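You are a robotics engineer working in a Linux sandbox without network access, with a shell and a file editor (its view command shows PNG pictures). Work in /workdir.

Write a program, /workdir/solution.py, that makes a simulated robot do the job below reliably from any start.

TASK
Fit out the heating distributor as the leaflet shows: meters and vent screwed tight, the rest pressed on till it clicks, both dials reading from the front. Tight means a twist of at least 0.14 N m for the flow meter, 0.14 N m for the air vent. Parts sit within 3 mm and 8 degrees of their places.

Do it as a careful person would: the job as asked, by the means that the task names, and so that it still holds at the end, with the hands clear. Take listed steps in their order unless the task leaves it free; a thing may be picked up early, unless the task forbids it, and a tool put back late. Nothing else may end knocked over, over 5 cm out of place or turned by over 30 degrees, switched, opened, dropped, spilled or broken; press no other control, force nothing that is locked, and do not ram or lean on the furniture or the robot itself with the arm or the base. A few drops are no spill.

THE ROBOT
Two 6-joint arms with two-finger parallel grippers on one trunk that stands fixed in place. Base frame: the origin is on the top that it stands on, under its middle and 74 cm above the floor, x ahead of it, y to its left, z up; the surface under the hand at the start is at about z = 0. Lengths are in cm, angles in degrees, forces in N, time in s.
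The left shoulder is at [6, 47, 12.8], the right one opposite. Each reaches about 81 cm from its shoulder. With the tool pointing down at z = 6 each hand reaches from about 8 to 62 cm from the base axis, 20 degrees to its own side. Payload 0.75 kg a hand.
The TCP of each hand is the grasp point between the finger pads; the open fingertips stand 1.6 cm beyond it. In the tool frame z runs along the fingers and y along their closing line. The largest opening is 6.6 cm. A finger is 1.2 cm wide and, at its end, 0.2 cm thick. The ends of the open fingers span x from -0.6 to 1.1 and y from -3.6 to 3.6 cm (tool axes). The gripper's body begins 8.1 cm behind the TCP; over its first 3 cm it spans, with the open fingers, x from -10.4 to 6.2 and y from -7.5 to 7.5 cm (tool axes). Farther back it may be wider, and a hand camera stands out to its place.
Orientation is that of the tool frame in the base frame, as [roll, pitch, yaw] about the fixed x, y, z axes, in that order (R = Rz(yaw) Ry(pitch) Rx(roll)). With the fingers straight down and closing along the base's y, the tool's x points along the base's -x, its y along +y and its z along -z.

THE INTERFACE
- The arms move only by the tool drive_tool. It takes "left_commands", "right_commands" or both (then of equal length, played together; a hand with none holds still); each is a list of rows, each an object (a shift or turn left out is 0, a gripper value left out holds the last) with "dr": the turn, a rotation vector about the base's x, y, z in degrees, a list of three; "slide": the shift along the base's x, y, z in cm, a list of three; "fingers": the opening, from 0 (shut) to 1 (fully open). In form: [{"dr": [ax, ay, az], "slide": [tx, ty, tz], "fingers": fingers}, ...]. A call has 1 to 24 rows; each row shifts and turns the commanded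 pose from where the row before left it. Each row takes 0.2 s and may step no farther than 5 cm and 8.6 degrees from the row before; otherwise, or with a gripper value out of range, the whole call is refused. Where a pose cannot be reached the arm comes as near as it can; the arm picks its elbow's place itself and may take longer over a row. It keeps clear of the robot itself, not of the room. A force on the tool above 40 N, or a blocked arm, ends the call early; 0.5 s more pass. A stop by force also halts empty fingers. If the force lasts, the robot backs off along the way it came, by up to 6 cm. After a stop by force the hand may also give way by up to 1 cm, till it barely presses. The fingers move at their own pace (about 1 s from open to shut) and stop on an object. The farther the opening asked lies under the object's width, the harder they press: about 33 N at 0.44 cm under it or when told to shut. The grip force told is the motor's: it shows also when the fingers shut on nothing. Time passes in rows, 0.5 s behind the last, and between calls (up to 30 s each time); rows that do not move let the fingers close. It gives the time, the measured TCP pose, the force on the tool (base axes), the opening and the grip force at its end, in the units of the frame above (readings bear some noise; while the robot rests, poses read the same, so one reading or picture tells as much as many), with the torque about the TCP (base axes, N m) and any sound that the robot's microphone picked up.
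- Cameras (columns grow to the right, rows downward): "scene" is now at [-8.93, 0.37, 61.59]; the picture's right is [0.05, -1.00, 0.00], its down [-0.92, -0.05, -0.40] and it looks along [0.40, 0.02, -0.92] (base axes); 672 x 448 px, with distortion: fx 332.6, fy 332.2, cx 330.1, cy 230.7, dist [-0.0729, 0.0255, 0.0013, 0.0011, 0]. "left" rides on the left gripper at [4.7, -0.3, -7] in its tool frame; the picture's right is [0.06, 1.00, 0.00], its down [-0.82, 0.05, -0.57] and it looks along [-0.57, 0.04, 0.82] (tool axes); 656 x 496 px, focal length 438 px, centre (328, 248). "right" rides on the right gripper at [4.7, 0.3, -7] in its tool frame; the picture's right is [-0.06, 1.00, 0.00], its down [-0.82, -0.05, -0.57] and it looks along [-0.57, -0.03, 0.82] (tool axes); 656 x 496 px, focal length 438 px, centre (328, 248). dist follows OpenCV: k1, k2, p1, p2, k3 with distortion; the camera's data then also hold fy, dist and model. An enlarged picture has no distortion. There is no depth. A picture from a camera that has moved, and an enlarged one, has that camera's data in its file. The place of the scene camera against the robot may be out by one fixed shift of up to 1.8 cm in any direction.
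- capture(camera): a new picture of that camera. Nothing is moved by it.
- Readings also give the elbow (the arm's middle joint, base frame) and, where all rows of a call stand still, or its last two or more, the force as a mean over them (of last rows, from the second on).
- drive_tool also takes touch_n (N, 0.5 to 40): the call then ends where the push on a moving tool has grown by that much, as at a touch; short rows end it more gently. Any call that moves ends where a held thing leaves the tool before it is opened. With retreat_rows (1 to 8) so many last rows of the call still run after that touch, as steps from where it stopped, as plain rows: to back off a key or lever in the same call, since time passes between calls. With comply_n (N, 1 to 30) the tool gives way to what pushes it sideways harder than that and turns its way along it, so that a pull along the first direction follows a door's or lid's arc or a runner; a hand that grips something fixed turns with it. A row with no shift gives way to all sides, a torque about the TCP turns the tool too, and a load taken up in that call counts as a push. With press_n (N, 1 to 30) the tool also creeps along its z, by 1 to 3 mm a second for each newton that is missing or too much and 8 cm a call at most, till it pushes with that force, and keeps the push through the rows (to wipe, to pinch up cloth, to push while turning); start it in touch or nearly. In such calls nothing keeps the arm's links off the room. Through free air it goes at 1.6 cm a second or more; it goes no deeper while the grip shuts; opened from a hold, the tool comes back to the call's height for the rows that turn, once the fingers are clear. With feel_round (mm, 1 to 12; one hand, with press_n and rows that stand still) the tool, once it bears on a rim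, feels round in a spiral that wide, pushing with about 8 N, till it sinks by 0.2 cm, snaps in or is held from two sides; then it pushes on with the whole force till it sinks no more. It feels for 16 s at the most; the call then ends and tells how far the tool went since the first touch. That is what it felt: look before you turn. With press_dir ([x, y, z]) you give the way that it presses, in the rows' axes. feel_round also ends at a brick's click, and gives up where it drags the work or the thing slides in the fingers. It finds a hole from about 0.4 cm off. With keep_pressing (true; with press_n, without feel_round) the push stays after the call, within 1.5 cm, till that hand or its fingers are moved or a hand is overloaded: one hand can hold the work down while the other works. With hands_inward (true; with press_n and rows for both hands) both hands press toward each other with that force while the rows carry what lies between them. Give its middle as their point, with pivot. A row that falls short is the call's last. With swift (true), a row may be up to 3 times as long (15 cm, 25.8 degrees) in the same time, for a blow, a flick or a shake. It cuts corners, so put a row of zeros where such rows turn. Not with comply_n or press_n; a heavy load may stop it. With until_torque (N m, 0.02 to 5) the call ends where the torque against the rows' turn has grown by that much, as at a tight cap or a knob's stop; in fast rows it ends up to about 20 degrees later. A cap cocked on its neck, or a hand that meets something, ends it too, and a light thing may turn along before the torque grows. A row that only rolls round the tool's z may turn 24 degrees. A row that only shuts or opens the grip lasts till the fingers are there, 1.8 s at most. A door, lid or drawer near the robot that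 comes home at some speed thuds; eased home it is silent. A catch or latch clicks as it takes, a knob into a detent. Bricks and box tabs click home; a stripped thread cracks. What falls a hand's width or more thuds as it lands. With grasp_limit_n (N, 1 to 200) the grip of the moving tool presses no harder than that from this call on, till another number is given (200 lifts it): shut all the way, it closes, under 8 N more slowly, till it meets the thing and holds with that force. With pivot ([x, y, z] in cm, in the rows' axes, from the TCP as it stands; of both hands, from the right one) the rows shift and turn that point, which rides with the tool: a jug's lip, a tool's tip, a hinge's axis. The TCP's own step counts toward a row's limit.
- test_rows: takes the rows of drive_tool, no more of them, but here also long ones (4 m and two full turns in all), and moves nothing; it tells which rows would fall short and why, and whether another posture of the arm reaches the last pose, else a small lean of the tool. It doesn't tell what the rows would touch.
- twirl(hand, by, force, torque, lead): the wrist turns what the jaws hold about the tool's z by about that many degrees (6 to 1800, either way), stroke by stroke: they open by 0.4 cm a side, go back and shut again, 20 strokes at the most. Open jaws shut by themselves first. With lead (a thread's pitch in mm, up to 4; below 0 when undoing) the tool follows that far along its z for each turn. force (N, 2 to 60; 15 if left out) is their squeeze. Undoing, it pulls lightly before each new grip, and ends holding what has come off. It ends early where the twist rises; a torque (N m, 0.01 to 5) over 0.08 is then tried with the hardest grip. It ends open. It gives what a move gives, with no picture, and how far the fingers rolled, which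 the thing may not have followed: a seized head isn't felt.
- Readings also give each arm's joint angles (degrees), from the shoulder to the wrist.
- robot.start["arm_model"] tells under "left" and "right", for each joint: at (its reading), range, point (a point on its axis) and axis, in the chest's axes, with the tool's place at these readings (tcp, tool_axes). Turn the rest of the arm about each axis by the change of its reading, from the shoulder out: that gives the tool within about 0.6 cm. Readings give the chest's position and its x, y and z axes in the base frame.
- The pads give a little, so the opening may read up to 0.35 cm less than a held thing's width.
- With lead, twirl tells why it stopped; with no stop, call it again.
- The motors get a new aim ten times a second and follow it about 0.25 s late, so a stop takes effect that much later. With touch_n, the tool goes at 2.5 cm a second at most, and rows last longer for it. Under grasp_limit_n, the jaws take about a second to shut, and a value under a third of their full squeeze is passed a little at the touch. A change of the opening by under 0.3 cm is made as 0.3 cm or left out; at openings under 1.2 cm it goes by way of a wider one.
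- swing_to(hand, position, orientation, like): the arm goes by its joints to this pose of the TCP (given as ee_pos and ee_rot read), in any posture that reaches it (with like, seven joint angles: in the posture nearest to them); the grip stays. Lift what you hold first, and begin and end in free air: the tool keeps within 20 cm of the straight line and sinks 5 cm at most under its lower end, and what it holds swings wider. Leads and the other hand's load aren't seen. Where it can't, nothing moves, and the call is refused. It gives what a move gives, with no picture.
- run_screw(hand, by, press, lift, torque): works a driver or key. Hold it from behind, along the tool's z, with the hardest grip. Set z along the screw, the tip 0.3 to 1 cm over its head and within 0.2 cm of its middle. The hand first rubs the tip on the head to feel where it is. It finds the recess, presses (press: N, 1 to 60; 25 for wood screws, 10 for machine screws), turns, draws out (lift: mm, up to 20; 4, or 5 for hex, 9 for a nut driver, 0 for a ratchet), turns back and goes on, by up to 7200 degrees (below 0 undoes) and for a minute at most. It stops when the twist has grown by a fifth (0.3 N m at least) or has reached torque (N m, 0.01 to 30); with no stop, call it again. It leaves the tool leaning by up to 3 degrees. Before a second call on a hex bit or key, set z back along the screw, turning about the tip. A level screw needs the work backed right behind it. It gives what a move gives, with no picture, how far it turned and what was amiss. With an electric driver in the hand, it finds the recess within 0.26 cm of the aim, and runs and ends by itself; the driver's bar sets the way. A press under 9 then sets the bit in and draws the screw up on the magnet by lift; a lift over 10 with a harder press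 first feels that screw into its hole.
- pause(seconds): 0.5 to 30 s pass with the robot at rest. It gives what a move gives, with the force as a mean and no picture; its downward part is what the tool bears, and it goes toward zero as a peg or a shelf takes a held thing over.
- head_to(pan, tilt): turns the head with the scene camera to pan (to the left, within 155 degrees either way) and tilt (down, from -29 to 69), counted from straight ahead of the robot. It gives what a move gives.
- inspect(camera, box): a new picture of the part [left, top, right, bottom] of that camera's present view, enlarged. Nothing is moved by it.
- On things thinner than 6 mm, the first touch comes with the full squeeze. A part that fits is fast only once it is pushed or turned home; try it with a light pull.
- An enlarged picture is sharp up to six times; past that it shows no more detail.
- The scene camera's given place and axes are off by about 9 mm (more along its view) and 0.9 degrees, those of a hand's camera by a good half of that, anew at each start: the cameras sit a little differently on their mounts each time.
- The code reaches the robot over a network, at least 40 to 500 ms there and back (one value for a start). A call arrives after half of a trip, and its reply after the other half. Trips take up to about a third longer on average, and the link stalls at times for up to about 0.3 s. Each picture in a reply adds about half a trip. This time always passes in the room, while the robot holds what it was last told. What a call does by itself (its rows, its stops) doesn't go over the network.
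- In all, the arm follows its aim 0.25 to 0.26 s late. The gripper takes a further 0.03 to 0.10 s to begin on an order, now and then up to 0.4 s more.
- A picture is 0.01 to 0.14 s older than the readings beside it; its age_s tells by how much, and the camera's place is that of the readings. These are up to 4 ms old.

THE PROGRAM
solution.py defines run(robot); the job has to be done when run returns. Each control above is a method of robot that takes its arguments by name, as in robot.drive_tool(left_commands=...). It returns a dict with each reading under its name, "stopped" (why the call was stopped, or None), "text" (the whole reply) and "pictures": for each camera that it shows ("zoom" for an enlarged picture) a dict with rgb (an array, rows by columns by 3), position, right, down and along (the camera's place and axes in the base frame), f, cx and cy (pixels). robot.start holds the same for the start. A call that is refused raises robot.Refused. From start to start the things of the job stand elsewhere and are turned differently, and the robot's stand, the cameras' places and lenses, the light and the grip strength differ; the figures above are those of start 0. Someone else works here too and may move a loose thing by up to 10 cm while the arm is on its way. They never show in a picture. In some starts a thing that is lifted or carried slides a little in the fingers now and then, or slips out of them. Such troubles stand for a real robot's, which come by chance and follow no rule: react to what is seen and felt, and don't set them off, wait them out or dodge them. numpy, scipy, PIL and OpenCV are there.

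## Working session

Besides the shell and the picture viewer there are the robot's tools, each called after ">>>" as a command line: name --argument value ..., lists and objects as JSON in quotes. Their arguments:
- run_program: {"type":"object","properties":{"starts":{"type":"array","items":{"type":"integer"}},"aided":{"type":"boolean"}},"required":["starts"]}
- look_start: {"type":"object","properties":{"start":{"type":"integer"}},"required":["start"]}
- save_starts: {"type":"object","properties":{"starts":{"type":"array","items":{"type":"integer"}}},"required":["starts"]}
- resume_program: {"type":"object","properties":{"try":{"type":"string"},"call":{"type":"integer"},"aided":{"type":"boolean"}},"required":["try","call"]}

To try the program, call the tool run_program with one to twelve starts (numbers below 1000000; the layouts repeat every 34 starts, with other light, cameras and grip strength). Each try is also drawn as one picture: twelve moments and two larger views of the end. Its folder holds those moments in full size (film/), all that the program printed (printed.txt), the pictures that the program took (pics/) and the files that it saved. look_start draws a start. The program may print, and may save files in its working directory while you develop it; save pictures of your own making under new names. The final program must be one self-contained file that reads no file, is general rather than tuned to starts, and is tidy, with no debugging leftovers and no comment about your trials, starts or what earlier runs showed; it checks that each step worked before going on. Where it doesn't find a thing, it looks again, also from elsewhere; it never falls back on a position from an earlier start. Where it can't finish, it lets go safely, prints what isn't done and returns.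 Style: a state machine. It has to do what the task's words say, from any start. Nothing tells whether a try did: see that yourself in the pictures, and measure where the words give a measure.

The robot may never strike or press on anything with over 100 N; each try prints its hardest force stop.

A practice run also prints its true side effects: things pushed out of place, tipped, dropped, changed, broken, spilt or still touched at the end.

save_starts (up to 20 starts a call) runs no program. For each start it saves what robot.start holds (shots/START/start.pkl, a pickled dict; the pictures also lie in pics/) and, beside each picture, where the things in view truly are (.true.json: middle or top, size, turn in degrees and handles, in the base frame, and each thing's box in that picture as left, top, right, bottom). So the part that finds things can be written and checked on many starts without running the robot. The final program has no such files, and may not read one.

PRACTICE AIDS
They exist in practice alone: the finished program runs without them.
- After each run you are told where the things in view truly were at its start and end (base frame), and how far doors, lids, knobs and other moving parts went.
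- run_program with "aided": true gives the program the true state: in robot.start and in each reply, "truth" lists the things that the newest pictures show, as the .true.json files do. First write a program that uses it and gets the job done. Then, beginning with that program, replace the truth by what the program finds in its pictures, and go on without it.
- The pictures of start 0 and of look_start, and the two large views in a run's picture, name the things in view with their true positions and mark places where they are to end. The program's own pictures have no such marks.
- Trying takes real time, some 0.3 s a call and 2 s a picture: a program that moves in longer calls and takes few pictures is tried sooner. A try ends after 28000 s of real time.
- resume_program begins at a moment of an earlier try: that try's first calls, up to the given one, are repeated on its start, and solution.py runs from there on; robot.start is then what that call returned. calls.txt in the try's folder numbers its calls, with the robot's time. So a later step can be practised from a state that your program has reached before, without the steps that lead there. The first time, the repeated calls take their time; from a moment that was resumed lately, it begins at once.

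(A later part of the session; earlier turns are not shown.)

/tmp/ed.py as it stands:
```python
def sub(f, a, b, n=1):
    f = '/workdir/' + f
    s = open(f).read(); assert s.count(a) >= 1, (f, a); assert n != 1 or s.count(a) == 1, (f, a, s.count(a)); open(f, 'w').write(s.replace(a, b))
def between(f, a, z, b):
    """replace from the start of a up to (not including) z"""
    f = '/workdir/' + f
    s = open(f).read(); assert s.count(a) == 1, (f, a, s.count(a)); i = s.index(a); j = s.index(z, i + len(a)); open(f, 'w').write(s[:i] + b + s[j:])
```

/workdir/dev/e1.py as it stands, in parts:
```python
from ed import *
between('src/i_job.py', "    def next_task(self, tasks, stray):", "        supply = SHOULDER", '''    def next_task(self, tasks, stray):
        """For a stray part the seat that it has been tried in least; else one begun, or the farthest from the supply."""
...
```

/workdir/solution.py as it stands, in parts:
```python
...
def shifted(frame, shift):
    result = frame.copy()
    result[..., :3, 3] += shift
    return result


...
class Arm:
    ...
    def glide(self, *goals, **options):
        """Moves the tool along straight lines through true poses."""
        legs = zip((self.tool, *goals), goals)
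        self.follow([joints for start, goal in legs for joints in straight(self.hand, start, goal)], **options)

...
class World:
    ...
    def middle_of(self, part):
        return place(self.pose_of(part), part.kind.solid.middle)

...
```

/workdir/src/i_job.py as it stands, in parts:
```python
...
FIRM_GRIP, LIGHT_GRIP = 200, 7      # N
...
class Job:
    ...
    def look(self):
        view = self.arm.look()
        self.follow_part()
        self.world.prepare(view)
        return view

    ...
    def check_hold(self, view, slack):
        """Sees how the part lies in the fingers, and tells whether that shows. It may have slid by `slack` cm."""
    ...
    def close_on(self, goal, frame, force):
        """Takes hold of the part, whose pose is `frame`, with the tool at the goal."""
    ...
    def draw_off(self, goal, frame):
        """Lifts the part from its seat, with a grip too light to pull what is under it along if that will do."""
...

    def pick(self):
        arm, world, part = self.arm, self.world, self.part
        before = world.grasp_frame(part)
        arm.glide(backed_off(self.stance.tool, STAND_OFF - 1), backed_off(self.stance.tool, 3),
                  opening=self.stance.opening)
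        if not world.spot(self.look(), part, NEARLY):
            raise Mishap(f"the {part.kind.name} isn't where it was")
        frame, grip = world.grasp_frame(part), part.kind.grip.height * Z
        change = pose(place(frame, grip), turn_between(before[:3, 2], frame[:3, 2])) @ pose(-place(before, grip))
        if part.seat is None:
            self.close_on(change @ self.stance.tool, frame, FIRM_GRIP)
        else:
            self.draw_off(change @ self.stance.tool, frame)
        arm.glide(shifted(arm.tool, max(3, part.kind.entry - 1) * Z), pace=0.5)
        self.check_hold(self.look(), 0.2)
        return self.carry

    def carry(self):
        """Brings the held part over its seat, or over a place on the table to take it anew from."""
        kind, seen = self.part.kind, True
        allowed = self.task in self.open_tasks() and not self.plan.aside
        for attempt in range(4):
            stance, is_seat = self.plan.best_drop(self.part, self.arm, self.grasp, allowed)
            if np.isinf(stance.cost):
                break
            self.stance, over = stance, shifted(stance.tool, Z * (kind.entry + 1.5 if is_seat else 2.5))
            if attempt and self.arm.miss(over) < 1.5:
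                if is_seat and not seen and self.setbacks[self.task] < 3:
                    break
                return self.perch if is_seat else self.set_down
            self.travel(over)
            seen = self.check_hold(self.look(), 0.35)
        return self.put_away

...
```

```bash
cd /workdir; for f in runs/028_start69/log.txt runs/025_start6/log.txt; do grep -B7 -A12 "heard: pop" $f | cut -c1-170; echo; done
```

```text
   hold #457 True sup 0.82 agr 0.94 shr 0.55 n1 moved [-0.01  0.    0.07] turn 0.5 grip [0.24 0.01 1.44] w 3.28  TRUE [-0.01  0.05  0.06] tilt 0 yaw -69.0 z [9.1, 10.4]
PRESS #457 t812 cpu62 ('lock collar', 2) left sb0.0
   push -6.0 rel [0.01 0.02 0.02] [-0.19 -0.47] F [1.5, -4.5, 12.1] T [-0.43, -0.47, 0.04] w 3.28/33
   push -11.0 rel [-0.03 -0.01  0.04] [ 0.2  -0.57] F [-5.0, 4.2, 10.5] T [-0.62, -0.57, 0.0] w 3.28/33
   push -16.0 rel [-0.04 -0.01  0.04] [ 0.33 -0.75] F [9.9, -18.7, 23.4] T [0.04, -0.16, -0.05] w 3.28/33
  #461 drive_tool heard: snap
   push -19.0 rel [-0.04 -0.03 -0.06] [ 0.6  -0.89] F [1.6, -6.8, 15.0] T [-0.13, -0.35, -0.03] w 3.28/33
  #463 drive_tool heard: pop
   spot #464 True sup 0.90 agr 0.93 shr 0.71 n1 moved [ 0.05 -0.02 -0.21] 2 tilt 3 seat [-0.03  0.04 -0.21]  TRUE [-0.02  0.08  0.22] tilt 0 yaw -70.0 z [9.0, 10.3]
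CHOOSE #464 t818 cpu62 ('lock collar', 2) left sb1.5
PRESS_ON_TOP #464 t818 cpu62 ('lock collar', 2) left sb1.5 at [35.31  1.45  9.48] tilt 3 cost 4.7 left slant 10 open 4.5 elbow 66
   spot #466 True sup 0.87 agr 0.92 shr 0.64 n1 moved [-0.01  0.    0.04] 1 tilt 3 seat [-0.04  0.03 -0.18]  TRUE [-0.01  0.07  0.12] tilt 0 yaw -70.0 z [9.0, 10.3]
   settle 1 [ 0.05 -0.   -0.  ]
   down #469 [-0.07 -0.04  0.21]  F [3.8, -9.1, 16.4] T [0.37, 0.16, -0.02] w 2.78/0
  #470 drive_tool heard: snap
   push -12.0 [-0.1   0.    0.03 -0.05 -0.5   0.03] F [4.3, -9.7, 18.9] T [-0.6, -0.4, 0.02] w 2.78/0
   spot #473 True sup 0.81 agr 0.94 shr 0.71 n1 moved [-0.01  0.   -0.25] 0 tilt 0 seat [-0.   -0.01 -0.25]  TRUE [0.01 0.09 0.21] tilt 0 yaw -70.0 z [9.0, 10.3]
CHOOSE #473 t828 cpu62 ('lock collar', 2) left sb1.5
APPROACH #473 t828 cpu62 ('lock collar', 1) left sb0.0 at [50.26 42.34  1.09] tilt 23 cost 3.8 left slant 18 open 4.5 elbow 73
   spot #476 True sup 0.81 agr 0.97 shr 0.98 n2 moved [-0.23  0.   -0.2 ] 1 tilt 22  TRUE [ 0.01 -0.02  0.32] tilt 23 yaw -47.0 z [-0.3, 2.7]

   settle 0 [-0.02  0.05 -0.09]
   shut #1049 tool moved [-0.01  0.01  0.01] F [-4.0, -3.2, 1.2] T [0.23, -0.21, 0.04] w 3.84/30
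   sweep -72>72 turned 0 off [-0.09  0.01  0.01] F [12.2, 10.0, 4.6] T [-0.2, 0.39, -0.07] w 3.84/30
   misturn 2.0359692268012566
PRESS #1051 t1789 cpu82 ('blue dial', 0) right sb0.0
  #1052 drive_tool heard: snap
   push -6.0 rel [-0.04  0.09  0.06] [ 0.28 -0.41] F [-0.6, -0.7, 12.1] T [0.15, -0.09, -0.06] w 3.84/30
  #1053 drive_tool heard: pop
  #1054 drive_tool heard: snap
   spot #1055 True sup 0.92 agr 0.95 shr 1.00 n1 moved [0.05 0.07 0.05] 0 tilt 0 seat [0.02 0.03 0.1 ] 
   misturn -0.3230062509530285
CHOOSE #1055 t1794 cpu82 ('blue dial', 0) right sb0.0
FINISH #1055 t1794 cpu82 ('blue dial', 0) right sb0.0
END #1057 t1801 cpu82 mem270 [ 0.13 -0.22  0.05 -1.09 -0.56 -0.24 -1.29 -0.45  0.3   2.34  0.68 -0.59  0.47  0.32 -0.23  0.05  0.26 -0.06  0.29  0.08  0.29 -0.13 -0.38  0
 32.54 -5.14 -0.31]
```

```bash
cd /workdir/dev && python3 - <<'E'
from ed import *
between('src/i_job.py','''        if part.seat is None:
            self.close_on(change @''','''    def carry(self):''','''        was_loose, lift = part.seat is None, max(3, part.kind.entry - 1)
        if was_loose:
            self.close_on(change @ self.stance.tool, frame, FIRM_GRIP)
        else:
            self.draw_off(change @ self.stance.tool, frame)
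        arm.glide(shifted(arm.tool, lift * Z), pace=0.5)
        view, expected = self.look(), world.middle_of(part)
        self.check_hold(view, 0.2)
        slid = expected[2] - world.middle_of(part)[2]
        if was_loose and slid > 1.5:
            self.stance = self.stance._replace(tool=shifted(arm.tool, min(slid - lift, 0) * Z))
            return self.set_down
        return self.carry

''')
sub('src/i_job.py','''    def pick(self):
''','''    def pick(self):
        """Takes hold of the part and lifts it. One that slides far in the fingers is set down again."""
''')
E
cd /workdir && cat dev/cfg.py && ./mk.sh dev/hook.py && python3 -c "import ast;ast.parse(open('solution.py').read())" && cp -r src /tmp/src_run29
```

```text
ONLY={}
```

>>> run_program --starts '[137,102,104,105,107,108,109,110,111,112,113,114]' --aided true

```text
start 137: the program ran to its end; ended at 1402 s after 965 calls; force stops 2, the hardest at 40 N; side effects: none; picture: runs/029_start137/film.png
truly, at the start (base frame, cm): heating distributor middle [31.5, 5.6, 5.5], turned -90.0 degrees; flow meter middle [42.0, 43.5, 4.8], turned -90.0 degrees; flow meter middle [42.0, 37.9, 4.8], turned -90.0 degrees; flow meter middle [42.0, 32.3, 4.8], turned -90.0 degrees; flow meter middle [42.0, 26.7, 4.8], turned -90.0 degrees; air vent middle [42.0, -32.2, 5.2], turned -90.0 degrees; lock collar middle [34.3, 28.6, 1.9], turned -94.0 degrees; lock collar middle [48.8, 42.9, 1.2], turned -47.0 degrees; lock collar middle [48.8, 30.4, 1.2], turned -18.0 degrees; lock collar middle [35.9, 44.9, 1.9], turned 69.0 degrees; adaptor ring middle [32.4, 34.1, 1.8], turned 13.0 degrees; adaptor ring middle [28.9, 27.3, 1.8], turned 3.0 degrees; adaptor ring middle [12.7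, 35.2, 0.6], turned 75.0 degrees; adaptor ring middle [19.7, 43.1, 1.8], turned -130.0 degrees; actuator head middle [50.3, -10.4, 2.6], turned 30.0 degrees; actuator head middle [53.1, -35.4, 2.0], turned 4.0 degrees
truly, at the end (base frame, cm): heating distributor middle [31.5, 5.6, 5.5], turned -90.0 degrees; flow meter middle [35.1, -3.7, 11.2], turned -136.0 degrees; flow meter middle [35.1, 1.8, 11.2], turned 166.0 degrees; flow meter middle [35.1, 7.3, 11.2], turned -132.0 degrees; flow meter middle [35.1, 12.8, 11.2], turned -117.0 degrees; air vent middle [35.1, -9.1, 10.8], turned -61.0 degrees; lock collar middle [35.1, -3.7, 9.7], turned -61.0 degrees; lock collar middle [35.1, 7.3, 9.7], turned -98.0 degrees; lock collar middle [35.1, 12.8, 9.7], turned 112.0 degrees; lock collar middle [35.1, 1.8, 9.7], turned 21.0 degrees; actuator head middle [27.9, 12.8, 10.8], turned -63.0 degrees; actuator head middle [27.9, 7.3, 10.8], turned -25.0 degrees; actuator head middle [27.9, 1.8, 10.8], turned -79.0 degrees; actuator head middle [27.9, -3.7, 10.8], turned -153.0 degrees; red thermometer middle [35.1, 18.5, 9.5], turned -91.0 degrees; blue thermometer middle [27.9, 18.5, 9.5], turned -90.0 degrees
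pick: the lock collar isn't where it was
The distributor is fitted out.

start 102: the program ran to its end; ended at 1469 s after 958 calls; force stops 1, the hardest at 40 N; side effects: none; picture: runs/029_start102/film.png
truly, at the start (base frame, cm): heating distributor middle [30.1, 6.0, 5.5], turned -91.0 degrees; flow meter middle [41.0, 43.7, 4.8], turned -91.0 degrees; flow meter middle [41.0, 38.1, 4.8], turned -91.0 degrees; flow meter middle [40.9, 32.5, 4.8], turned -91.0 degrees; flow meter middle [41.8, 23.5, 2.4], turned -156.0 degrees; air vent middle [40.2, -32.0, 5.2], turned -91.0 degrees; lock collar middle [34.2, 28.8, 1.9], turned -91.0 degrees; lock collar middle [34.4, 37.7, 1.9], turned -168.0 degrees; lock collar middle [48.7, 33.0, 0.7], turned -121.0 degrees; lock collar middle [26.7, 37.5, 1.9], turned 94.0 degrees; adaptor ring middle [46.0, 40.2, 1.8], turned -30.0 degrees; adaptor ring middle [28.6, 45.9, 1.8], turned -29.0 degrees; adaptor ring middle [22.8, 45.6, 1.8], turned 105.0 degrees; adaptor ring middle [21.8, 29.4, 1.8], turned -26.0 degrees; actuator head middle [42.0, -1.6, 3.2], turned 43.0 degrees; actuator head middle [31.1, -26.1, 3.2], turned -117.0 degrees
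truly, at the end (base frame, cm): heating distributor middle [29.9, 6.0, 5.5], turned -92.0 degrees; flow meter middle [33.2, -3.4, 11.2], turned -134.0 degrees; flow meter middle [33.4, 2.1, 11.2], turned 168.0 degrees; flow meter middle [33.5, 7.6, 11.2], turned -144.0 degrees; flow meter middle [33.7, 13.1, 11.2], turned -137.0 degrees; air vent middle [33.1, -8.8, 10.8], turned -63.0 degrees; lock collar middle [33.5, 7.6, 9.7], turned -95.0 degrees; lock collar middle [33.4, 2.1, 9.7], turned -11.0 degrees; lock collar middle [33.2, -3.4, 9.7], turned 131.0 degrees; lock collar middle [33.7, 13.1, 9.7], turned 70.0 degrees; actuator head middle [26.5, 13.3, 10.8], turned -123.0 degrees; actuator head middle [26.3, 7.8, 10.8], turned -130.0 degrees; actuator head middle [26.2, 2.3, 10.8], turned -41.0 degrees; actuator head middle [26.0, -3.2, 10.8], turned -128.0 degrees; red thermometer middle [33.9, 18.8, 9.5], turned -94.0 degrees; blue thermometer middle [26.7, 19.0, 9.5], turned -91.0 degrees
The distributor is fitted out.

start 104: the program ran to its end; ended at 1755 s after 1017 calls; force stops 2, the hardest at 40 N; side effects: none; picture: runs/029_start104/film.png
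truly, at the start (base frame, cm): heating distributor middle [31.5, -4.4, 5.5], turned -90.0 degrees; flow meter middle [42.2, 40.0, 1.2], turned 115.0 degrees; flow meter middle [42.0, 27.9, 4.8], turned -90.0 degrees; flow meter middle [42.0, 22.3, 4.8], turned -90.0 degrees; flow meter middle [42.1, 12.1, 2.4], turned -74.0 degrees; air vent middle [42.0, -42.2, 5.2], turned -90.0 degrees; lock collar middle [35.3, 18.5, 1.9], turned -90.0 degrees; lock collar middle [47.9, 30.7, 1.6], turned -119.0 degrees; lock collar middle [35.3, 34.6, 1.9], turned 57.0 degrees; lock collar middle [28.7, 18.5, 1.9], turned -90.0 degrees; adaptor ring middle [49.3, 21.4, 0.6], turned -162.0 degrees; adaptor ring middle [34.1, 28.0, 1.8], turned 167.0 degrees; adaptor ring middle [16.7, 24.4, 1.3], turned -88.0 degrees; adaptor ring middle [21.6, 34.8, 1.8], turned -13.0 degrees; actuator head middle [43.0, -8.0, 3.2], turned 27.0 degrees; actuator head middle [33.7, -42.0, 3.2], turned 21.0 degrees
truly, at the end (base frame, cm): heating distributor middle [31.5, -4.4, 5.5], turned -90.0 degrees; flow meter middle [35.1, 2.8, 11.2], turned 119.0 degrees; flow meter middle [35.1, -13.7, 11.2], turned 14.0 degrees; flow meter middle [35.1, -8.2, 11.2], turned -114.0 degrees; flow meter middle [35.1, -2.7, 11.2], turned 20.0 degrees; air vent middle [35.1, -19.1, 10.8], turned -61.0 degrees; lock collar middle [35.1, -8.2, 9.7], turned -168.0 degrees; lock collar middle [35.1, -2.7, 9.7], turned -139.0 degrees; lock collar middle [35.1, -13.7, 9.7], turned -21.0 degrees; lock collar middle [35.1, 2.8, 9.7], turned -112.0 degrees; actuator head middle [27.9, 2.8, 10.8], turned -160.0 degrees; actuator head middle [27.9, -2.7, 10.8], turned -147.0 degrees; actuator head middle [27.9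, -8.2, 10.8], turned 20.0 degrees; actuator head middle [27.9, -13.7, 10.8], turned -168.0 degrees; red thermometer middle [35.1, 8.5, 9.5], turned -90.0 degrees; blue thermometer middle [27.9, 8.5, 9.5], turned -90.0 degrees
The distributor is fitted out.

start 105: the program ran to its end; ended at 1490 s after 951 calls; force stops 0; side effects: none; picture: runs/029_start105/film.png
truly, at the start (base frame, cm): heating distributor middle [31.5, -5.4, 5.5], turned -90.0 degrees; flow meter middle [41.9, 32.5, 4.8], turned -90.0 degrees; flow meter middle [41.9, 26.9, 4.8], turned -90.0 degrees; flow meter middle [41.9, 21.3, 4.8], turned -90.0 degrees; flow meter middle [41.9, 15.7, 4.8], turned -90.0 degrees; air vent middle [42.0, -43.2, 5.2], turned -90.0 degrees; lock collar middle [27.3, 23.0, 1.9], turned -62.0 degrees; lock collar middle [47.9, 30.2, 1.5], turned -179.0 degrees; lock collar middle [47.0, 17.6, 1.9], turned -68.0 degrees; lock collar middle [37.1, 32.0, 1.9], turned 30.0 degrees; adaptor ring middle [34.0, 26.1, 1.8], turned 27.0 degrees; adaptor ring middle [27.6, 30.1, 1.8], turned 5.0 degrees; adaptor ring middle [18.3, 19.2, 1.8], turned -173.0 degrees; adaptor ring middle [18.8, 33.2, 1.8], turned 96.0 degrees; actuator head middle [46.1, -16.2, 3.2], turned -76.0 degrees; actuator head middle [30.8, -42.7, 3.2], turned 99.0 degrees
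truly, at the end (base frame, cm): heating distributor middle [31.4, -5.4, 5.5], turned -90.0 degrees; flow meter middle [35.0, 1.8, 11.2], turned -130.0 degrees; flow meter middle [35.1, -14.7, 11.2], turned 15.0 degrees; flow meter middle [35.0, -3.7, 11.2], turned -117.0 degrees; flow meter middle [35.0, -9.2, 11.2], turned 49.0 degrees; air vent middle [35.1, -20.1, 10.8], turned -49.0 degrees; lock collar middle [35.0, 1.8, 9.7], turned -75.0 degrees; lock collar middle [35.0, -3.7, 9.7], turned 170.0 degrees; lock collar middle [35.0, -9.2, 9.7], turned -148.0 degrees; lock collar middle [35.1, -14.7, 9.7], turned -79.0 degrees; actuator head middle [27.8, 1.8, 10.8], turned -124.0 degrees; actuator head middle [27.8, -3.7, 10.8], turned -53.0 degrees; actuator head middle [27.8, -9.2, 10.8], turned 129.0 degrees; actuator head middle [27.9, -14.7, 10.8], turned 107.0 degrees; red thermometer middle [35.0, 7.5, 9.5], turned -90.0 degrees; blue thermometer middle [27.8, 7.5, 9.5], turned -88.0 degrees
The distributor is fitted out.

start 107: the program ran to its end; ended at 1421 s after 880 calls; force stops 0; side effects: none; picture: runs/029_start107/film.png
truly, at the start (base frame, cm): heating distributor middle [30.9, 5.9, 5.5], turned -91.0 degrees; flow meter middle [42.1, 43.6, 4.8], turned -91.0 degrees; flow meter middle [42.0, 38.0, 4.8], turned -91.0 degrees; flow meter middle [41.9, 32.4, 4.8], turned -91.0 degrees; flow meter middle [42.7, 15.7, 2.4], turned -76.0 degrees; air vent middle [40.7, -32.1, 5.2], turned -91.0 degrees; lock collar middle [35.2, 28.7, 1.9], turned -91.0 degrees; lock collar middle [48.8, 37.4, 1.2], turned -76.0 degrees; lock collar middle [35.4, 42.3, 1.9], turned -91.0 degrees; lock collar middle [28.6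, 28.8, 1.9], turned -91.0 degrees; adaptor ring middle [37.7, 37.5, 1.8], turned 98.0 degrees; adaptor ring middle [29.9, 45.2, 1.8], turned 179.0 degrees; adaptor ring middle [19.5, 42.2, 1.8], turned -175.0 degrees; adaptor ring middle [16.2, 34.5, 1.1], turned 23.0 degrees; actuator head middle [44.5, -12.5, 3.2], turned 68.0 degrees; actuator head middle [35.5, -34.6, 3.2], turned -98.0 degrees
truly, at the end (base frame, cm): heating distributor middle [30.9, 5.9, 5.5], turned -91.0 degrees; flow meter middle [34.7, 13.0, 11.2], turned -134.0 degrees; flow meter middle [34.5, 7.5, 11.2], turned 141.0 degrees; flow meter middle [34.4, 2.0, 11.2], turned 179.0 degrees; flow meter middle [34.3, -3.5, 11.2], turned -169.0 degrees; air vent middle [34.2, -8.9, 10.8], turned -51.0 degrees; lock collar middle [34.4, 2.0, 9.7], turned -177.0 degrees; lock collar middle [34.7, 13.0, 9.7], turned -123.0 degrees; lock collar middle [34.3, -3.5, 9.7], turned 152.0 degrees; lock collar middle [34.5, 7.5, 9.7], turned -4.0 degrees; actuator head middle [27.5, 13.1, 10.8], turned -120.0 degrees; actuator head middle [27.3, 7.6, 10.8], turned -119.0 degrees; actuator head middle [27.2, 2.1, 10.8], turned -164.0 degrees; actuator head middle [27.1, -3.4, 10.8], turned -138.0 degrees; red thermometer middle [34.8, 18.7, 9.5], turned -91.0 degrees; blue thermometer middle [27.6, 18.8, 9.5], turned -92.0 degrees
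The distributor is fitted out.

start 108: the program ran to its end; ended at 1667 s after 1067 calls; force stops 3, the hardest at 40 N; side effects: none; picture: runs/029_start108/film.png
truly, at the start (base frame, cm): heating distributor middle [38.8, -5.7, 5.5], turned 99.0 degrees; flow meter middle [42.2, 40.7, 1.2], turned 88.0 degrees; flow meter middle [42.0, 27.9, 4.8], turned -90.0 degrees; flow meter middle [42.0, 22.3, 4.8], turned -90.0 degrees; flow meter middle [42.0, 16.7, 4.8], turned -90.0 degrees; air vent middle [42.0, -42.2, 5.2], turned -90.0 degrees; lock collar middle [37.7, 24.3, 1.9], turned 180.0 degrees; lock collar middle [48.0, 33.9, 1.5], turned -80.0 degrees; lock collar middle [29.4, 28.5, 1.9], turned -112.0 degrees; lock collar middle [48.2, 18.7, 1.4], turned 98.0 degrees; adaptor ring middle [33.4, 18.4, 1.8], turned -140.0 degrees; adaptor ring middle [28.3, 35.1, 1.8], turned -99.0 degrees; adaptor ring middle [13.4, 22.3, 0.6], turned 151.0 degrees; adaptor ring middle [19.2, 35.6, 1.8], turned 30.0 degrees; actuator head middle [34.0, -27.5, 3.8], turned -90.0 degrees; actuator head middle [49.8, -40.6, 2.0], turned 102.0 degrees
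truly, at the end (base frame, cm): heating distributor middle [38.7, -5.6, 5.5], turned 99.0 degrees; flow meter middle [33.7, 3.0, 11.2], turned -113.0 degrees; flow meter middle [34.6, -2.4, 11.2], turned -143.0 degrees; flow meter middle [35.5, -7.9, 11.2], turned -139.0 degrees; flow meter middle [36.3, -13.3, 11.2], turned -171.0 degrees; air vent middle [32.9, 8.3, 10.8], turned 118.0 degrees; lock collar middle [36.3, -13.3, 9.7], turned 120.0 degrees; lock collar middle [34.6, -2.4, 9.7], turned -179.0 degrees; lock collar middle [35.5, -7.9, 9.7], turned -169.0 degrees; lock collar middle [33.7, 3.0, 9.7], turned -119.0 degrees; adaptor ring middle [41.7, -1.3, 8.6], turned 163.0 degrees; actuator head middle [43.4, -12.2, 10.8], turned -38.0 degrees; actuator head middle [42.6, -6.8, 10.8], turned -19.0 degrees; actuator head middle [41.7, -1.3, 10.8], turned 72.0 degrees; actuator head middle [40.9, 4.1, 10.8], turned 164.0 degrees; red thermometer middle [37.2, -18.9, 9.5], turned 99.0 degrees
perch: stopped in row 1 (left hand): the force on the tool passed its limit at 40 N (the readings are from after the stop); the commanded pose is now the measured one
pick: the actuator head isn't where it was
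The distributor is fitted out.

start 109: the program ran to its end; ended at 2006 s after 1326 calls; force stops 4, the hardest at 40 N; side effects: none; picture: runs/029_start109/film.png
truly, at the start (base frame, cm): heating distributor middle [33.2, -6.0, 5.5], turned -14.0 degrees; flow meter middle [42.0, 33.5, 4.8], turned -90.0 degrees; flow meter middle [42.0, 27.9, 4.8], turned -90.0 degrees; flow meter middle [42.0, 22.3, 4.8], turned -90.0 degrees; flow meter middle [41.9, 10.7, 2.4], turned -6.0 degrees; air vent middle [42.0, -42.2, 5.2], turned -90.0 degrees; lock collar middle [35.3, 18.5, 1.9], turned -90.0 degrees; lock collar middle [37.2, 27.8, 1.9], turned 54.0 degrees; lock collar middle [46.5, 24.2, 1.9], turned 90.0 degrees; lock collar middle [27.8, 14.7, 1.9], turned -122.0 degrees; adaptor ring middle [28.1, 28.2, 1.8], turned 133.0 degrees; adaptor ring middle [31.6, 35.6, 1.8], turned -152.0 degrees; adaptor ring middle [13.1, 24.8, 0.6], turned 119.0 degrees; adaptor ring middle [20.6, 28.7, 1.8], turned -17.0 degrees; actuator head middle [29.9, -24.3, 3.2], turned 5.0 degrees; actuator head middle [35.9, -37.6, 3.2], turned -3.0 degrees
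truly, at the end (base frame, cm): heating distributor middle [33.1, -6.1, 5.5], turned -15.0 degrees; flow meter middle [32.4, -2.2, 11.2], turned -135.0 degrees; flow meter middle [37.7, -3.6, 11.2], turned -147.0 degrees; flow meter middle [43.0, -5.0, 11.2], turned -167.0 degrees; flow meter middle [27.0, -0.8, 11.2], turned 59.0 degrees; air vent middle [48.2, -6.3, 10.8], turned -37.0 degrees; lock collar middle [27.0, -0.8, 9.7], turned -109.0 degrees; lock collar middle [32.4, -2.2, 9.7], turned -9.0 degrees; lock collar middle [37.7, -3.6, 9.7], turned 24.0 degrees; lock collar middle [43.0, -5.0, 9.7], turned -106.0 degrees; actuator head middle [25.2, -7.8, 10.8], turned -166.0 degrees; actuator head middle [30.6, -9.2, 10.8], turned -148.0 degrees; actuator head middle [35.9, -10.6, 10.8], turned -75.0 degrees; actuator head middle [41.2, -11.9, 10.8], turned -58.0 degrees; red thermometer middle [21.5, 0.6, 9.5], turned -13.0 degrees; blue thermometer middle [19.7, -6.3, 9.5], turned -17.0 degrees
pick: the adaptor ring isn't where it was
The distributor is fitted out.

start 110: the program ran to its end; ended at 1709 s after 1088 calls; force stops 6, the hardest at 50 N; side effects: none; picture: runs/029_start110/film.png
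truly, at the start (base frame, cm): heating distributor middle [31.5, -4.4, 5.5], turned -90.0 degrees; flow meter middle [42.0, 33.5, 4.8], turned -90.0 degrees; flow meter middle [42.0, 27.9, 4.8], turned -90.0 degrees; flow meter middle [42.0, 22.3, 4.8], turned -90.0 degrees; flow meter middle [42.0, 9.5, 2.4], turned -130.0 degrees; air vent middle [42.0, -42.2, 5.2], turned -90.0 degrees; lock collar middle [48.3, 32.6, 1.4], turned 68.0 degrees; lock collar middle [34.3, 18.5, 1.9], turned 157.0 degrees; lock collar middle [34.2, 29.0, 1.9], turned 5.0 degrees; lock collar middle [28.7, 18.5, 1.9], turned -90.0 degrees; adaptor ring middle [28.7, 25.3, 1.8], turned -90.0 degrees; adaptor ring middle [46.8, 25.7, 1.8], turned -117.0 degrees; adaptor ring middle [23.8, 25.6, 1.8], turned -81.0 degrees; adaptor ring middle [6.5, 21.6, 0.6], turned 127.0 degrees; actuator head middle [50.8, -17.4, 2.0], turned 1.0 degrees; actuator head middle [49.8, -29.1, 2.0], turned 79.0 degrees
truly, at the end (base frame, cm): heating distributor middle [31.5, -4.4, 5.5], turned -90.0 degrees; flow meter middle [35.1, -2.7, 11.2], turned -144.0 degrees; flow meter middle [35.1, -8.2, 11.2], turned -150.0 degrees; flow meter middle [35.1, 2.8, 11.2], turned -123.0 degrees; flow meter middle [35.1, -13.7, 11.2], turned -157.0 degrees; air vent middle [35.1, -19.1, 10.8], turned -58.0 degrees; lock collar middle [35.1, 2.8, 9.7], turned -2.0 degrees; lock collar middle [35.1, -2.7, 9.7], turned -132.0 degrees; lock collar middle [35.1, -13.7, 9.7], turned -93.0 degrees; lock collar middle [35.1, -8.2, 9.7], turned -172.0 degrees; actuator head middle [27.9, 2.8, 10.8], turned 88.0 degrees; actuator head middle [27.9, -2.7, 10.8], turned -77.0 degrees; actuator head middle [27.9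, -8.2, 10.8], turned -101.0 degrees; actuator head middle [27.9, -13.7, 10.8], turned -169.0 degrees; red thermometer middle [35.1, 8.5, 9.5], turned -94.0 degrees; blue thermometer middle [27.9, 8.5, 9.5], turned -90.0 degrees
approach: stopped in row 22 (right hand): the force on the tool passed its limit at 40 N (the readings are from after the stop); the commanded pose is now the measured one
approach: stopped in row 7 (right hand): the force on the tool passed its limit at 50 N (the readings are from after the stop); the commanded pose is now the measured one
approach: stopped in row 7 (right hand): the force on the tool passed its limit at 44 N (the readings are from after the stop); the commanded pose is now the measured one
approach: stopped in row 7 (right hand): the force on the tool passed its limit at 43 N (the readings are from after the stop); the commanded pose is now the measured one
approach: stopped in row 7 (right hand): the force on the tool passed its limit at 44 N (the readings are from after the stop); the commanded pose is now the measured one
The distributor is fitted out.

start 111: the program ran to its end; ended at 1527 s after 1022 calls; force stops 0; side effects: none; picture: runs/029_start111/film.png
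truly, at the start (base frame, cm): heating distributor middle [31.5, -4.4, 5.5], turned -90.0 degrees; flow meter middle [42.0, 33.5, 4.8], turned -90.0 degrees; flow meter middle [42.0, 27.9, 4.8], turned -90.0 degrees; flow meter middle [42.0, 22.3, 4.8], turned -90.0 degrees; flow meter middle [42.0, 16.7, 4.8], turned -90.0 degrees; air vent middle [42.0, -42.2, 5.2], turned -90.0 degrees; lock collar middle [36.2, 20.0, 1.9], turned 20.0 degrees; lock collar middle [48.1, 19.1, 1.4], turned 62.0 degrees; lock collar middle [32.0, 26.9, 1.9], turned 59.0 degrees; lock collar middle [28.7, 18.5, 1.9], turned -90.0 degrees; adaptor ring middle [34.0, 40.0, 0.6], turned -160.0 degrees; adaptor ring middle [28.7, 32.1, 1.8], turned -90.0 degrees; adaptor ring middle [15.7, 24.3, 0.6], turned 100.0 degrees; adaptor ring middle [22.9, 29.5, 1.8], turned 165.0 degrees; actuator head middle [43.8, -4.4, 3.2], turned -33.0 degrees; actuator head middle [35.1, -36.6, 3.2], turned -139.0 degrees
truly, at the end (base frame, cm): heating distributor middle [31.5, -4.4, 5.5], turned -90.0 degrees; flow meter middle [35.1, -13.7, 11.2], turned -1.0 degrees; flow meter middle [35.1, -2.7, 11.2], turned -4.0 degrees; flow meter middle [35.1, -8.2, 11.2], turned -135.0 degrees; flow meter middle [35.1, 2.8, 11.2], turned -115.0 degrees; air vent middle [35.0, -19.1, 10.8], turned -56.0 degrees; lock collar middle [35.1, -13.7, 9.7], turned -75.0 degrees; lock collar middle [35.1, 2.8, 9.7], turned 17.0 degrees; lock collar middle [35.1, -8.2, 9.7], turned -38.0 degrees; lock collar middle [35.1, -2.7, 9.7], turned -10.0 degrees; actuator head middle [27.9, 2.8, 10.8], turned -137.0 degrees; actuator head middle [27.9, -2.7, 10.8], turned -150.0 degrees; actuator head middle [27.9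, -8.2, 10.8], turned -150.0 degrees; actuator head middle [27.9, -13.7, 10.8], turned 146.0 degrees; red thermometer middle [35.1, 8.5, 9.5], turned -93.0 degrees; blue thermometer middle [27.9, 8.5, 9.5], turned -92.0 degrees
The distributor is fitted out.

start 112: the program ran to its end; ended at 1469 s after 1024 calls; force stops 0; side effects: none; picture: runs/029_start112/film.png
truly, at the start (base frame, cm): heating distributor middle [31.5, -4.4, 5.5], turned -90.0 degrees; flow meter middle [42.0, 33.5, 4.8], turned -90.0 degrees; flow meter middle [42.0, 27.9, 4.8], turned -90.0 degrees; flow meter middle [42.0, 22.3, 4.8], turned -90.0 degrees; flow meter middle [42.9, 10.3, 2.4], turned -170.0 degrees; air vent middle [42.0, -42.2, 5.2], turned -90.0 degrees; lock collar middle [28.9, 29.3, 1.9], turned -177.0 degrees; lock collar middle [35.3, 25.3, 1.9], turned -90.0 degrees; lock collar middle [35.3, 32.1, 1.9], turned -90.0 degrees; lock collar middle [29.9, 17.6, 1.9], turned 110.0 degrees; adaptor ring middle [26.5, 34.6, 1.8], turned -131.0 degrees; adaptor ring middle [47.8, 29.7, 1.5], turned 78.0 degrees; adaptor ring middle [17.9, 27.5, 1.8], turned 9.0 degrees; adaptor ring middle [5.1, 20.0, 0.6], turned 15.0 degrees; actuator head middle [45.6, -13.2, 3.2], turned 75.0 degrees; actuator head middle [34.2, -31.1, 3.2], turned -135.0 degrees
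truly, at the end (base frame, cm): heating distributor middle [31.5, -4.4, 5.5], turned -90.0 degrees; flow meter middle [35.1, -8.3, 11.2], turned -133.0 degrees; flow meter middle [35.1, -13.8, 11.2], turned 8.0 degrees; flow meter middle [35.1, -2.8, 11.2], turned -110.0 degrees; flow meter middle [35.1, 2.7, 11.2], turned -158.0 degrees; air vent middle [35.1, -19.2, 10.8], turned -55.0 degrees; lock collar middle [35.1, -8.3, 9.7], turned 89.0 degrees; lock collar middle [35.1, -2.8, 9.7], turned 45.0 degrees; lock collar middle [35.1, -13.8, 9.7], turned 173.0 degrees; lock collar middle [35.1, 2.7, 9.7], turned 104.0 degrees; actuator head middle [27.9, 2.8, 10.8], turned -114.0 degrees; actuator head middle [27.9, -2.7, 10.8], turned -144.0 degrees; actuator head middle [27.9, -8.2, 10.8], turned -87.0 degrees; actuator head middle [27.9, -13.7, 10.8], turned -140.0 degrees; red thermometer middle [35.1, 8.4, 9.5], turned -94.0 degrees; blue thermometer middle [27.9, 8.5, 9.5], turned -92.0 degrees
The distributor is fitted out.

start 113: the program ran to its end; ended at 1505 s after 934 calls; force stops 0; side effects: none; picture: runs/029_start113/film.png
truly, at the start (base frame, cm): heating distributor middle [31.5, -4.4, 5.5], turned -90.0 degrees; flow meter middle [42.0, 33.5, 4.8], turned -90.0 degrees; flow meter middle [42.0, 27.9, 4.8], turned -90.0 degrees; flow meter middle [42.0, 22.3, 4.8], turned -90.0 degrees; flow meter middle [43.2, 5.5, 2.4], turned 178.0 degrees; air vent middle [42.0, -42.2, 5.2], turned -90.0 degrees; lock collar middle [34.0, 19.0, 1.9], turned 174.0 degrees; lock collar middle [46.5, 30.4, 1.9], turned 10.0 degrees; lock collar middle [31.4, 31.4, 1.9], turned -98.0 degrees; lock collar middle [28.7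, 18.5, 1.9], turned -90.0 degrees; adaptor ring middle [26.1, 27.8, 1.8], turned -151.0 degrees; adaptor ring middle [48.1, 35.7, 1.3], turned -7.0 degrees; adaptor ring middle [16.8, 32.4, 1.3], turned 47.0 degrees; adaptor ring middle [18.1, 21.7, 1.8], turned -1.0 degrees; actuator head middle [46.8, -26.3, 3.2], turned -63.0 degrees; actuator head middle [30.7, -31.7, 3.2], turned 159.0 degrees
truly, at the end (base frame, cm): heating distributor middle [31.5, -4.4, 5.5], turned -90.0 degrees; flow meter middle [35.1, -2.7, 11.2], turned -136.0 degrees; flow meter middle [35.0, -8.2, 11.2], turned -144.0 degrees; flow meter middle [35.1, 2.8, 11.2], turned -118.0 degrees; flow meter middle [35.0, -13.7, 11.2], turned 129.0 degrees; air vent middle [35.0, -19.1, 10.8], turned -56.0 degrees; lock collar middle [35.1, 2.8, 9.7], turned 154.0 degrees; lock collar middle [35.0, -13.7, 9.7], turned -66.0 degrees; lock collar middle [35.0, -8.2, 9.7], turned 173.0 degrees; lock collar middle [35.1, -2.7, 9.7], turned 9.0 degrees; actuator head middle [27.9, 2.8, 10.8], turned -95.0 degrees; actuator head middle [27.9, -2.7, 10.8], turned -161.0 degrees; actuator head middle [27.8, -8.2, 10.8], turned -146.0 degrees; actuator head middle [27.8, -13.7, 10.8], turned -174.0 degrees; red thermometer middle [35.1, 8.5, 9.5], turned -88.0 degrees; blue thermometer middle [27.9, 8.5, 9.5], turned -88.0 degrees
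The distributor is fitted out.

start 114: the program ran to its end; ended at 1500 s after 953 calls; force stops 0; side effects: none; picture: runs/029_start114/film.png
truly, at the start (base frame, cm): heating distributor middle [36.1, -3.5, 5.5], turned -91.0 degrees; flow meter middle [42.0, 33.5, 4.8], turned -90.0 degrees; flow meter middle [42.0, 27.9, 4.8], turned -90.0 degrees; flow meter middle [42.0, 22.3, 4.8], turned -90.0 degrees; flow meter middle [42.0, 16.7, 4.8], turned -90.0 degrees; air vent middle [42.0, -42.2, 5.2], turned -90.0 degrees; lock collar middle [35.8, 21.9, 1.9], turned 145.0 degrees; lock collar middle [47.9, 21.3, 1.5], turned -136.0 degrees; lock collar middle [48.2, 27.7, 1.4], turned -92.0 degrees; lock collar middle [28.7, 18.5, 1.9], turned -90.0 degrees; adaptor ring middle [36.7, 35.0, 1.8], turned -89.0 degrees; adaptor ring middle [29.1, 24.0, 1.8], turned 5.0 degrees; adaptor ring middle [21.3, 35.0, 1.8], turned 119.0 degrees; adaptor ring middle [16.3, 21.1, 1.1], turned -157.0 degrees; actuator head middle [50.6, -23.6, 2.0], turned 0.0 degrees; actuator head middle [26.3, -44.4, 3.2], turned 84.0 degrees
truly, at the end (base frame, cm): heating distributor middle [36.0, -3.6, 5.5], turned -91.0 degrees; flow meter middle [39.7, -2.0, 11.2], turned 152.0 degrees; flow meter middle [39.6, -7.5, 11.2], turned -130.0 degrees; flow meter middle [39.8, 3.5, 11.2], turned -156.0 degrees; flow meter middle [39.4, -13.0, 11.2], turned -152.0 degrees; air vent middle [39.3, -18.4, 10.8], turned -63.0 degrees; lock collar middle [39.4, -13.0, 9.7], turned 89.0 degrees; lock collar middle [39.8, 3.5, 9.7], turned 178.0 degrees; lock collar middle [39.7, -2.0, 9.7], turned -102.0 degrees; lock collar middle [39.6, -7.5, 9.7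], turned -85.0 degrees; actuator head middle [32.6, 3.6, 10.8], turned 107.0 degrees; actuator head middle [32.5, -1.8, 10.8], turned -155.0 degrees; actuator head middle [32.4, -7.3, 10.8], turned -136.0 degrees; actuator head middle [32.2, -12.8, 10.8], turned -67.0 degrees; red thermometer middle [39.9, 9.2, 9.5], turned -94.0 degrees; blue thermometer middle [32.7, 9.4, 9.5], turned -91.0 degrees
The distributor is fitted out.
```

```bash
cd /workdir; n=$(grep -m1 -n "MISHAP" runs/029_start110/log.txt | cut -d: -f1); sed -n "$((n-22)),$((n+50))p" runs/029_start110/log.txt | cut -c1-230; grep -c PYERR runs/029_*/log.txt | grep -v ':0'
```

```text
PICK #722 t1206 cpu96 ('adaptor ring', 0) left sb0.0 at [ 6.19 21.44  0.54] tilt 0 cost 0.1 left slant 0 open 4.3 elbow 138
   spot #724 True sup 0.77 agr 0.84 shr 1.00 n1 moved [-0.14  0.05  0.09] 0 tilt 0  TRUE [-0.04  0.19 -0.03] tilt 0 yaw 127.0 z [0.0, 1.1]
   settle 0 [0.11 0.04 0.01]
   shut #727 tool moved [-0.05 -0.02 -0.02] F [1.5, 1.6, -0.4] T [0.11, 0.01, -0.04] w 3.07/33
   hold #729 True sup 0.71 agr 0.63 shr 1.00 n1 moved [-0.02  0.02  0.03] turn 0.5 grip [0.27 0.02 1.23] w 3.07  TRUE [-0.05  0.22 -0.02] tilt 0 yaw 127.0 z [3.1, 4.2]
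CARRY #729 t1213 cpu97 ('adaptor ring', 0) left sb0.0
   hold #731 True sup 0.73 agr 0.83 shr 1.00 n1 moved [ 0.02  0.   -0.04] turn 0.4 grip [0.29 0.02 1.19] w 3.07  TRUE [-0.07  0.09 -0.07] tilt 1 yaw 159.0 z [11.0, 12.2]
PERCH #731 t1216 cpu97 ('adaptor ring', 0) left sb0.0 at [27.23  2.75 11.67] tilt 1 cost 0.1 left slant 0 open 4.3 elbow 72
   settle 1 [ 0.04  0.03 -0.03]
   hold #734 True sup 0.74 agr 0.79 shr 1.00 n1 moved [-0.    0.    0.01] turn 0.1 grip [0.29 0.02 1.2 ] w 3.07  TRUE [-0.02  0.17 -0.09] tilt 0 yaw 159.0 z [9.2, 10.3]
   settle 1 [ 0.01 -0.02 -0.06]
   down #736 [0.01 0.01 0.21] rel [-0.    0.01  0.76] [-0.35  0.  ] F [0.8, -3.6, 6.0] T [0.35, 0.05, 0.04] w 3.07/33
   down #737 [0.02 0.01 0.2 ] rel [-0.01  0.03  0.15] [-0.19 -0.26] F [-1.9, 3.8, 5.7] T [0.05, 0.19, 0.01] w 3.07/33
   hold #738 True sup 0.76 agr 0.79 shr 0.87 n1 moved [ 0. -0. -0.] turn 0.4 grip [0.29 0.02 1.19] w 3.07  TRUE [-0.02  0.09 -0.05] tilt 0 yaw 159.0 z [8.1, 9.2]
PRESS #738 t1221 cpu97 ('adaptor ring', 0) left sb0.0
   push -6.0 rel [-0.01  0.02  0.16] [-0.17  0.14] F [5.1, -12.5, 17.1] T [0.46, 0.14, 0.01] w 3.07/33
  #740 drive_tool heard: snap
   push -11.0 rel [0.05 0.01 0.06] [-0.31  0.17] F [5.2, -14.6, 19.3] T [0.3, 0.22, -0.02] w 3.07/33
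   spot #743 True sup 0.75 agr 0.88 shr 0.89 n1 moved [-0.01  0.01  0.01] 1 tilt 2 seat [ 0.04 -0.01  0.07]  TRUE [-0.02  0.14  0.07] tilt 0 yaw 159.0 z [8.0, 9.1]
CHOOSE #743 t1226 cpu97 ('adaptor ring', 0) left sb0.0
APPROACH #743 t1226 cpu98 ('actuator head', 0) left sb0.0 at [ 51.   -17.87   2.11] tilt 88 cost 21.6 right slant 40 open 4.7 elbow 102
  #745 drive_tool stopped in row 22 (right hand): the force on the tool passed its limit at 40 N (the readings are from after the stop); the commanded pose is now the measured one
MISHAP #745 approach stopped in row 22 (right hand): the force on the tool passed its limit at 40 N (the readings are from after the stop); the commanded pose is now the measured one
RECOVER #745 t1237 cpu98 ('actuator head', 0) right sb1.0
CHOOSE #747 t1239 cpu98 ('actuator head', 0) right sb1.0
APPROACH #747 t1239 cpu99 ('actuator head', 0) right sb1.0 at [ 51.   -17.87   2.11] tilt 88 cost 22.3 right slant 40 open 4.7 elbow 102
  #748 drive_tool stopped in row 7 (right hand): the force on the tool passed its limit at 50 N (the readings are from after the stop); the commanded pose is now the measured one
MISHAP #748 approach stopped in row 7 (right hand): the force on the tool passed its limit at 50 N (the readings are from after the stop); the commanded pose is now the measured one
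RECOVER #748 t1243 cpu99 ('actuator head', 0) right sb2.0
CHOOSE #750 t1245 cpu99 ('actuator head', 0) right sb2.0
APPROACH #750 t1245 cpu100 ('actuator head', 0) right sb2.0 at [ 51.   -17.87   2.11] tilt 88 cost 23.3 right slant 40 open 4.7 elbow 102
  #751 drive_tool stopped in row 7 (right hand): the force on the tool passed its limit at 44 N (the readings are from after the stop); the commanded pose is now the measured one
MISHAP #751 approach stopped in row 7 (right hand): the force on the tool passed its limit at 44 N (the readings are from after the stop); the commanded pose is now the measured one
RECOVER #751 t1248 cpu100 ('actuator head', 0) right sb3.0
CHOOSE #753 t1251 cpu100 ('actuator head', 0) right sb3.0
APPROACH #753 t1251 cpu102 ('actuator head', 0) right sb3.0 at [ 51.   -17.87   2.11] tilt 88 cost 24.3 right slant 40 open 4.7 elbow 102
  #754 drive_tool stopped in row 7 (right hand): the force on the tool passed its limit at 43 N (the readings are from after the stop); the commanded pose is now the measured one
MISHAP #754 approach stopped in row 7 (right hand): the force on the tool passed its limit at 43 N (the readings are from after the stop); the commanded pose is now the measured one
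RECOVER #754 t1254 cpu102 ('actuator head', 0) right sb4.0
CHOOSE #756 t1257 cpu102 ('actuator head', 0) right sb4.0
APPROACH #756 t1257 cpu103 ('actuator head', 0) right sb4.0 at [ 51.   -17.87   2.11] tilt 88 cost 25.3 right slant 40 open 4.7 elbow 102
  #757 drive_tool stopped in row 7 (right hand): the force on the tool passed its limit at 44 N (the readings are from after the stop); the commanded pose is now the measured one
MISHAP #757 approach stopped in row 7 (right hand): the force on the tool passed its limit at 44 N (the readings are from after the stop); the commanded pose is now the measured one
RECOVER #757 t1260 cpu103 ('actuator head', 0) right sb5.0
   survey scene [0, 0, 0, 0, 4, 1, 1] missing [0, 0, 0, 0, 0, 0, 0]
CHOOSE #768 t1267 cpu105 ('actuator head', 0) right sb5.0
APPROACH #768 t1267 cpu105 ('actuator head', 0) right sb5.0 at [ 49.43 -29.45   2.  ] tilt 91 cost 5.0 right slant 36 open 5.1 elbow 114
   spot #770 True sup 0.70 agr 0.96 shr 0.96 n2 moved [-0.11  0.14  0.12] 1 tilt 90  TRUE [-0.17  0.13 -0.12] tilt 90 yaw 79.0 z [-0.5, 4.5]
PICK #770 t1277 cpu106 ('actuator head', 0) right sb5.0 at [ 49.32 -29.32   2.12] tilt 90 cost 4.7 right slant 35 open 5.1 elbow 114
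   spot #772 True sup 0.64 agr 0.98 shr 0.98 n1 moved [-0.01  0.05 -0.03] 0 tilt 90  TRUE [-0.15  0.09 -0.09] tilt 90 yaw 79.0 z [-0.5, 4.5]
   settle 0 [ 0.04 -0.    0.04]
   shut #775 tool moved [-0.06  0.01 -0.05] F [-1.5, -2.4, 0.4] T [0.4, -0.06, 0.17] w 3.86/32
   hold #777 True sup 0.71 agr 0.99 shr 1.00 n1 moved [ 0.12 -0.02  0.02] turn 0.4 grip [ 0.37 -0.01  0.66] w 3.86  TRUE [-0.18  0.09 -0.08] tilt 90 yaw 79.0 z [2.4, 7.4]
CARRY #777 t1284 cpu106 ('actuator head', 0) right sb5.0
   hold #780 True sup 0.76 agr 0.66 shr 1.00 n1 moved [0.01 0.   0.02] turn 0.6 grip [ 0.39 -0.01  0.68] w 3.86  TRUE [-0.02  0.05 -0.1 ] tilt 0 yaw -77.0 z [11.2, 16.4]
PERCH #780 t1294 cpu107 ('actuator head', 0) right sb5.0 at [27.66  2.78 13.9 ] tilt 0 cost 3.6 right slant 55 open 5.1 elbow 100
   settle 1 [-0.06 -0.17 -0.03]
   hold #783 True sup 0.77 agr 0.53 shr 1.00 n1 moved [ 0.   -0.   -0.01] turn 0.2 grip [ 0.39 -0.01  0.67] w 3.86  TRUE [-0.07  0.12 -0.07] tilt 0 yaw -78.0 z [9.5, 14.6]
   settle 1 [ 0.02 -0.04  0.09]
   down #785 [-0.01 -0.07  0.44] rel [0.05 0.01 0.67] [ 0.36 -0.37] F [0.4, 2.9, 6.1] T [-0.15, -0.13, -0.42] w 3.86/32
   down #786 [-0.   -0.01  0.12] rel [-0.   -0.    0.02] [ 0.13 -0.07] F [-3.5, -14.0, 1.5] T [-0.09, -0.19, -0.11] w 3.86/32
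   D 0.60 181 [ 0.06  0.03 -0.03 -0.03 -0.04  0.23]
   hold #787 True sup 0.77 agr 0.55 shr 1.00 n1 moved [-0.    0.   -0.01] turn 0.2 grip [ 0.39 -0.01  0.66] w 3.86  TRUE [-0.08  0.1  -0.04] tilt 0 yaw -78.0 z [8.2, 13.4]
   spot #790 True sup 0.68 agr 0.93 shr 0.84 n1 moved [-0.09 -0.03 -0.01] 1 tilt 1 seat [ 0.04 -0.07  0.06]  TRUE [ 0.04  0.09 -0.05] tilt 0 yaw -77.0 z [8.2, 13.3]
CHOOSE #790 t1303 cpu108 ('actuator head', 0) right sb5.0
PRESS_ON_TOP #790 t1303 cpu108 ('actuator head', 0) right sb5.0 at [27.29  2.73 10.85] tilt 1 cost 0.4 left slant 0 open 5.1 elbow 70
   spot #793 True sup 0.77 agr 0.98 shr 1.00 n1 moved [0.03 0.04 0.06] 1 tilt 0 seat [ 0.01 -0.08  0.12]  TRUE [-0.02  0.11 -0.09] tilt 0 yaw -77.0 z [8.2, 13.3]
   settle 1 [ 0.03  0.03 -0.02]
   down #796 [-0.   -0.05  0.32]  F [8.7, -19.1, 5.9] T [0.33, 0.09, 0.01] w 2.48/0
   push -12.0 [-0.01 -0.03  0.1  -0.44 -0.12  0.08] F [4.3, -8.7, 24.5] T [0.17, 0.12, 0.04] w 2.48/0
   push -16.0 [-0.01 -0.03  0.09 -0.53 -0.17 -0.01] F [6.9, -16.6, 31.6] T [0.44, 0.3, 0.0] w 2.48/0
   push -20.0 [-0.02 -0.02  0.09 -0.53 -0.17 -0.01] F [1.1, -3.7, 27.6] T [-0.12, 0.04, 0.01] w 2.48/0
  #800 drive_tool stopped in row 1 (left hand): the force on the tool passed its limit at 40 N (the readings are from after the stop); the commanded pose is now the measured one
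```

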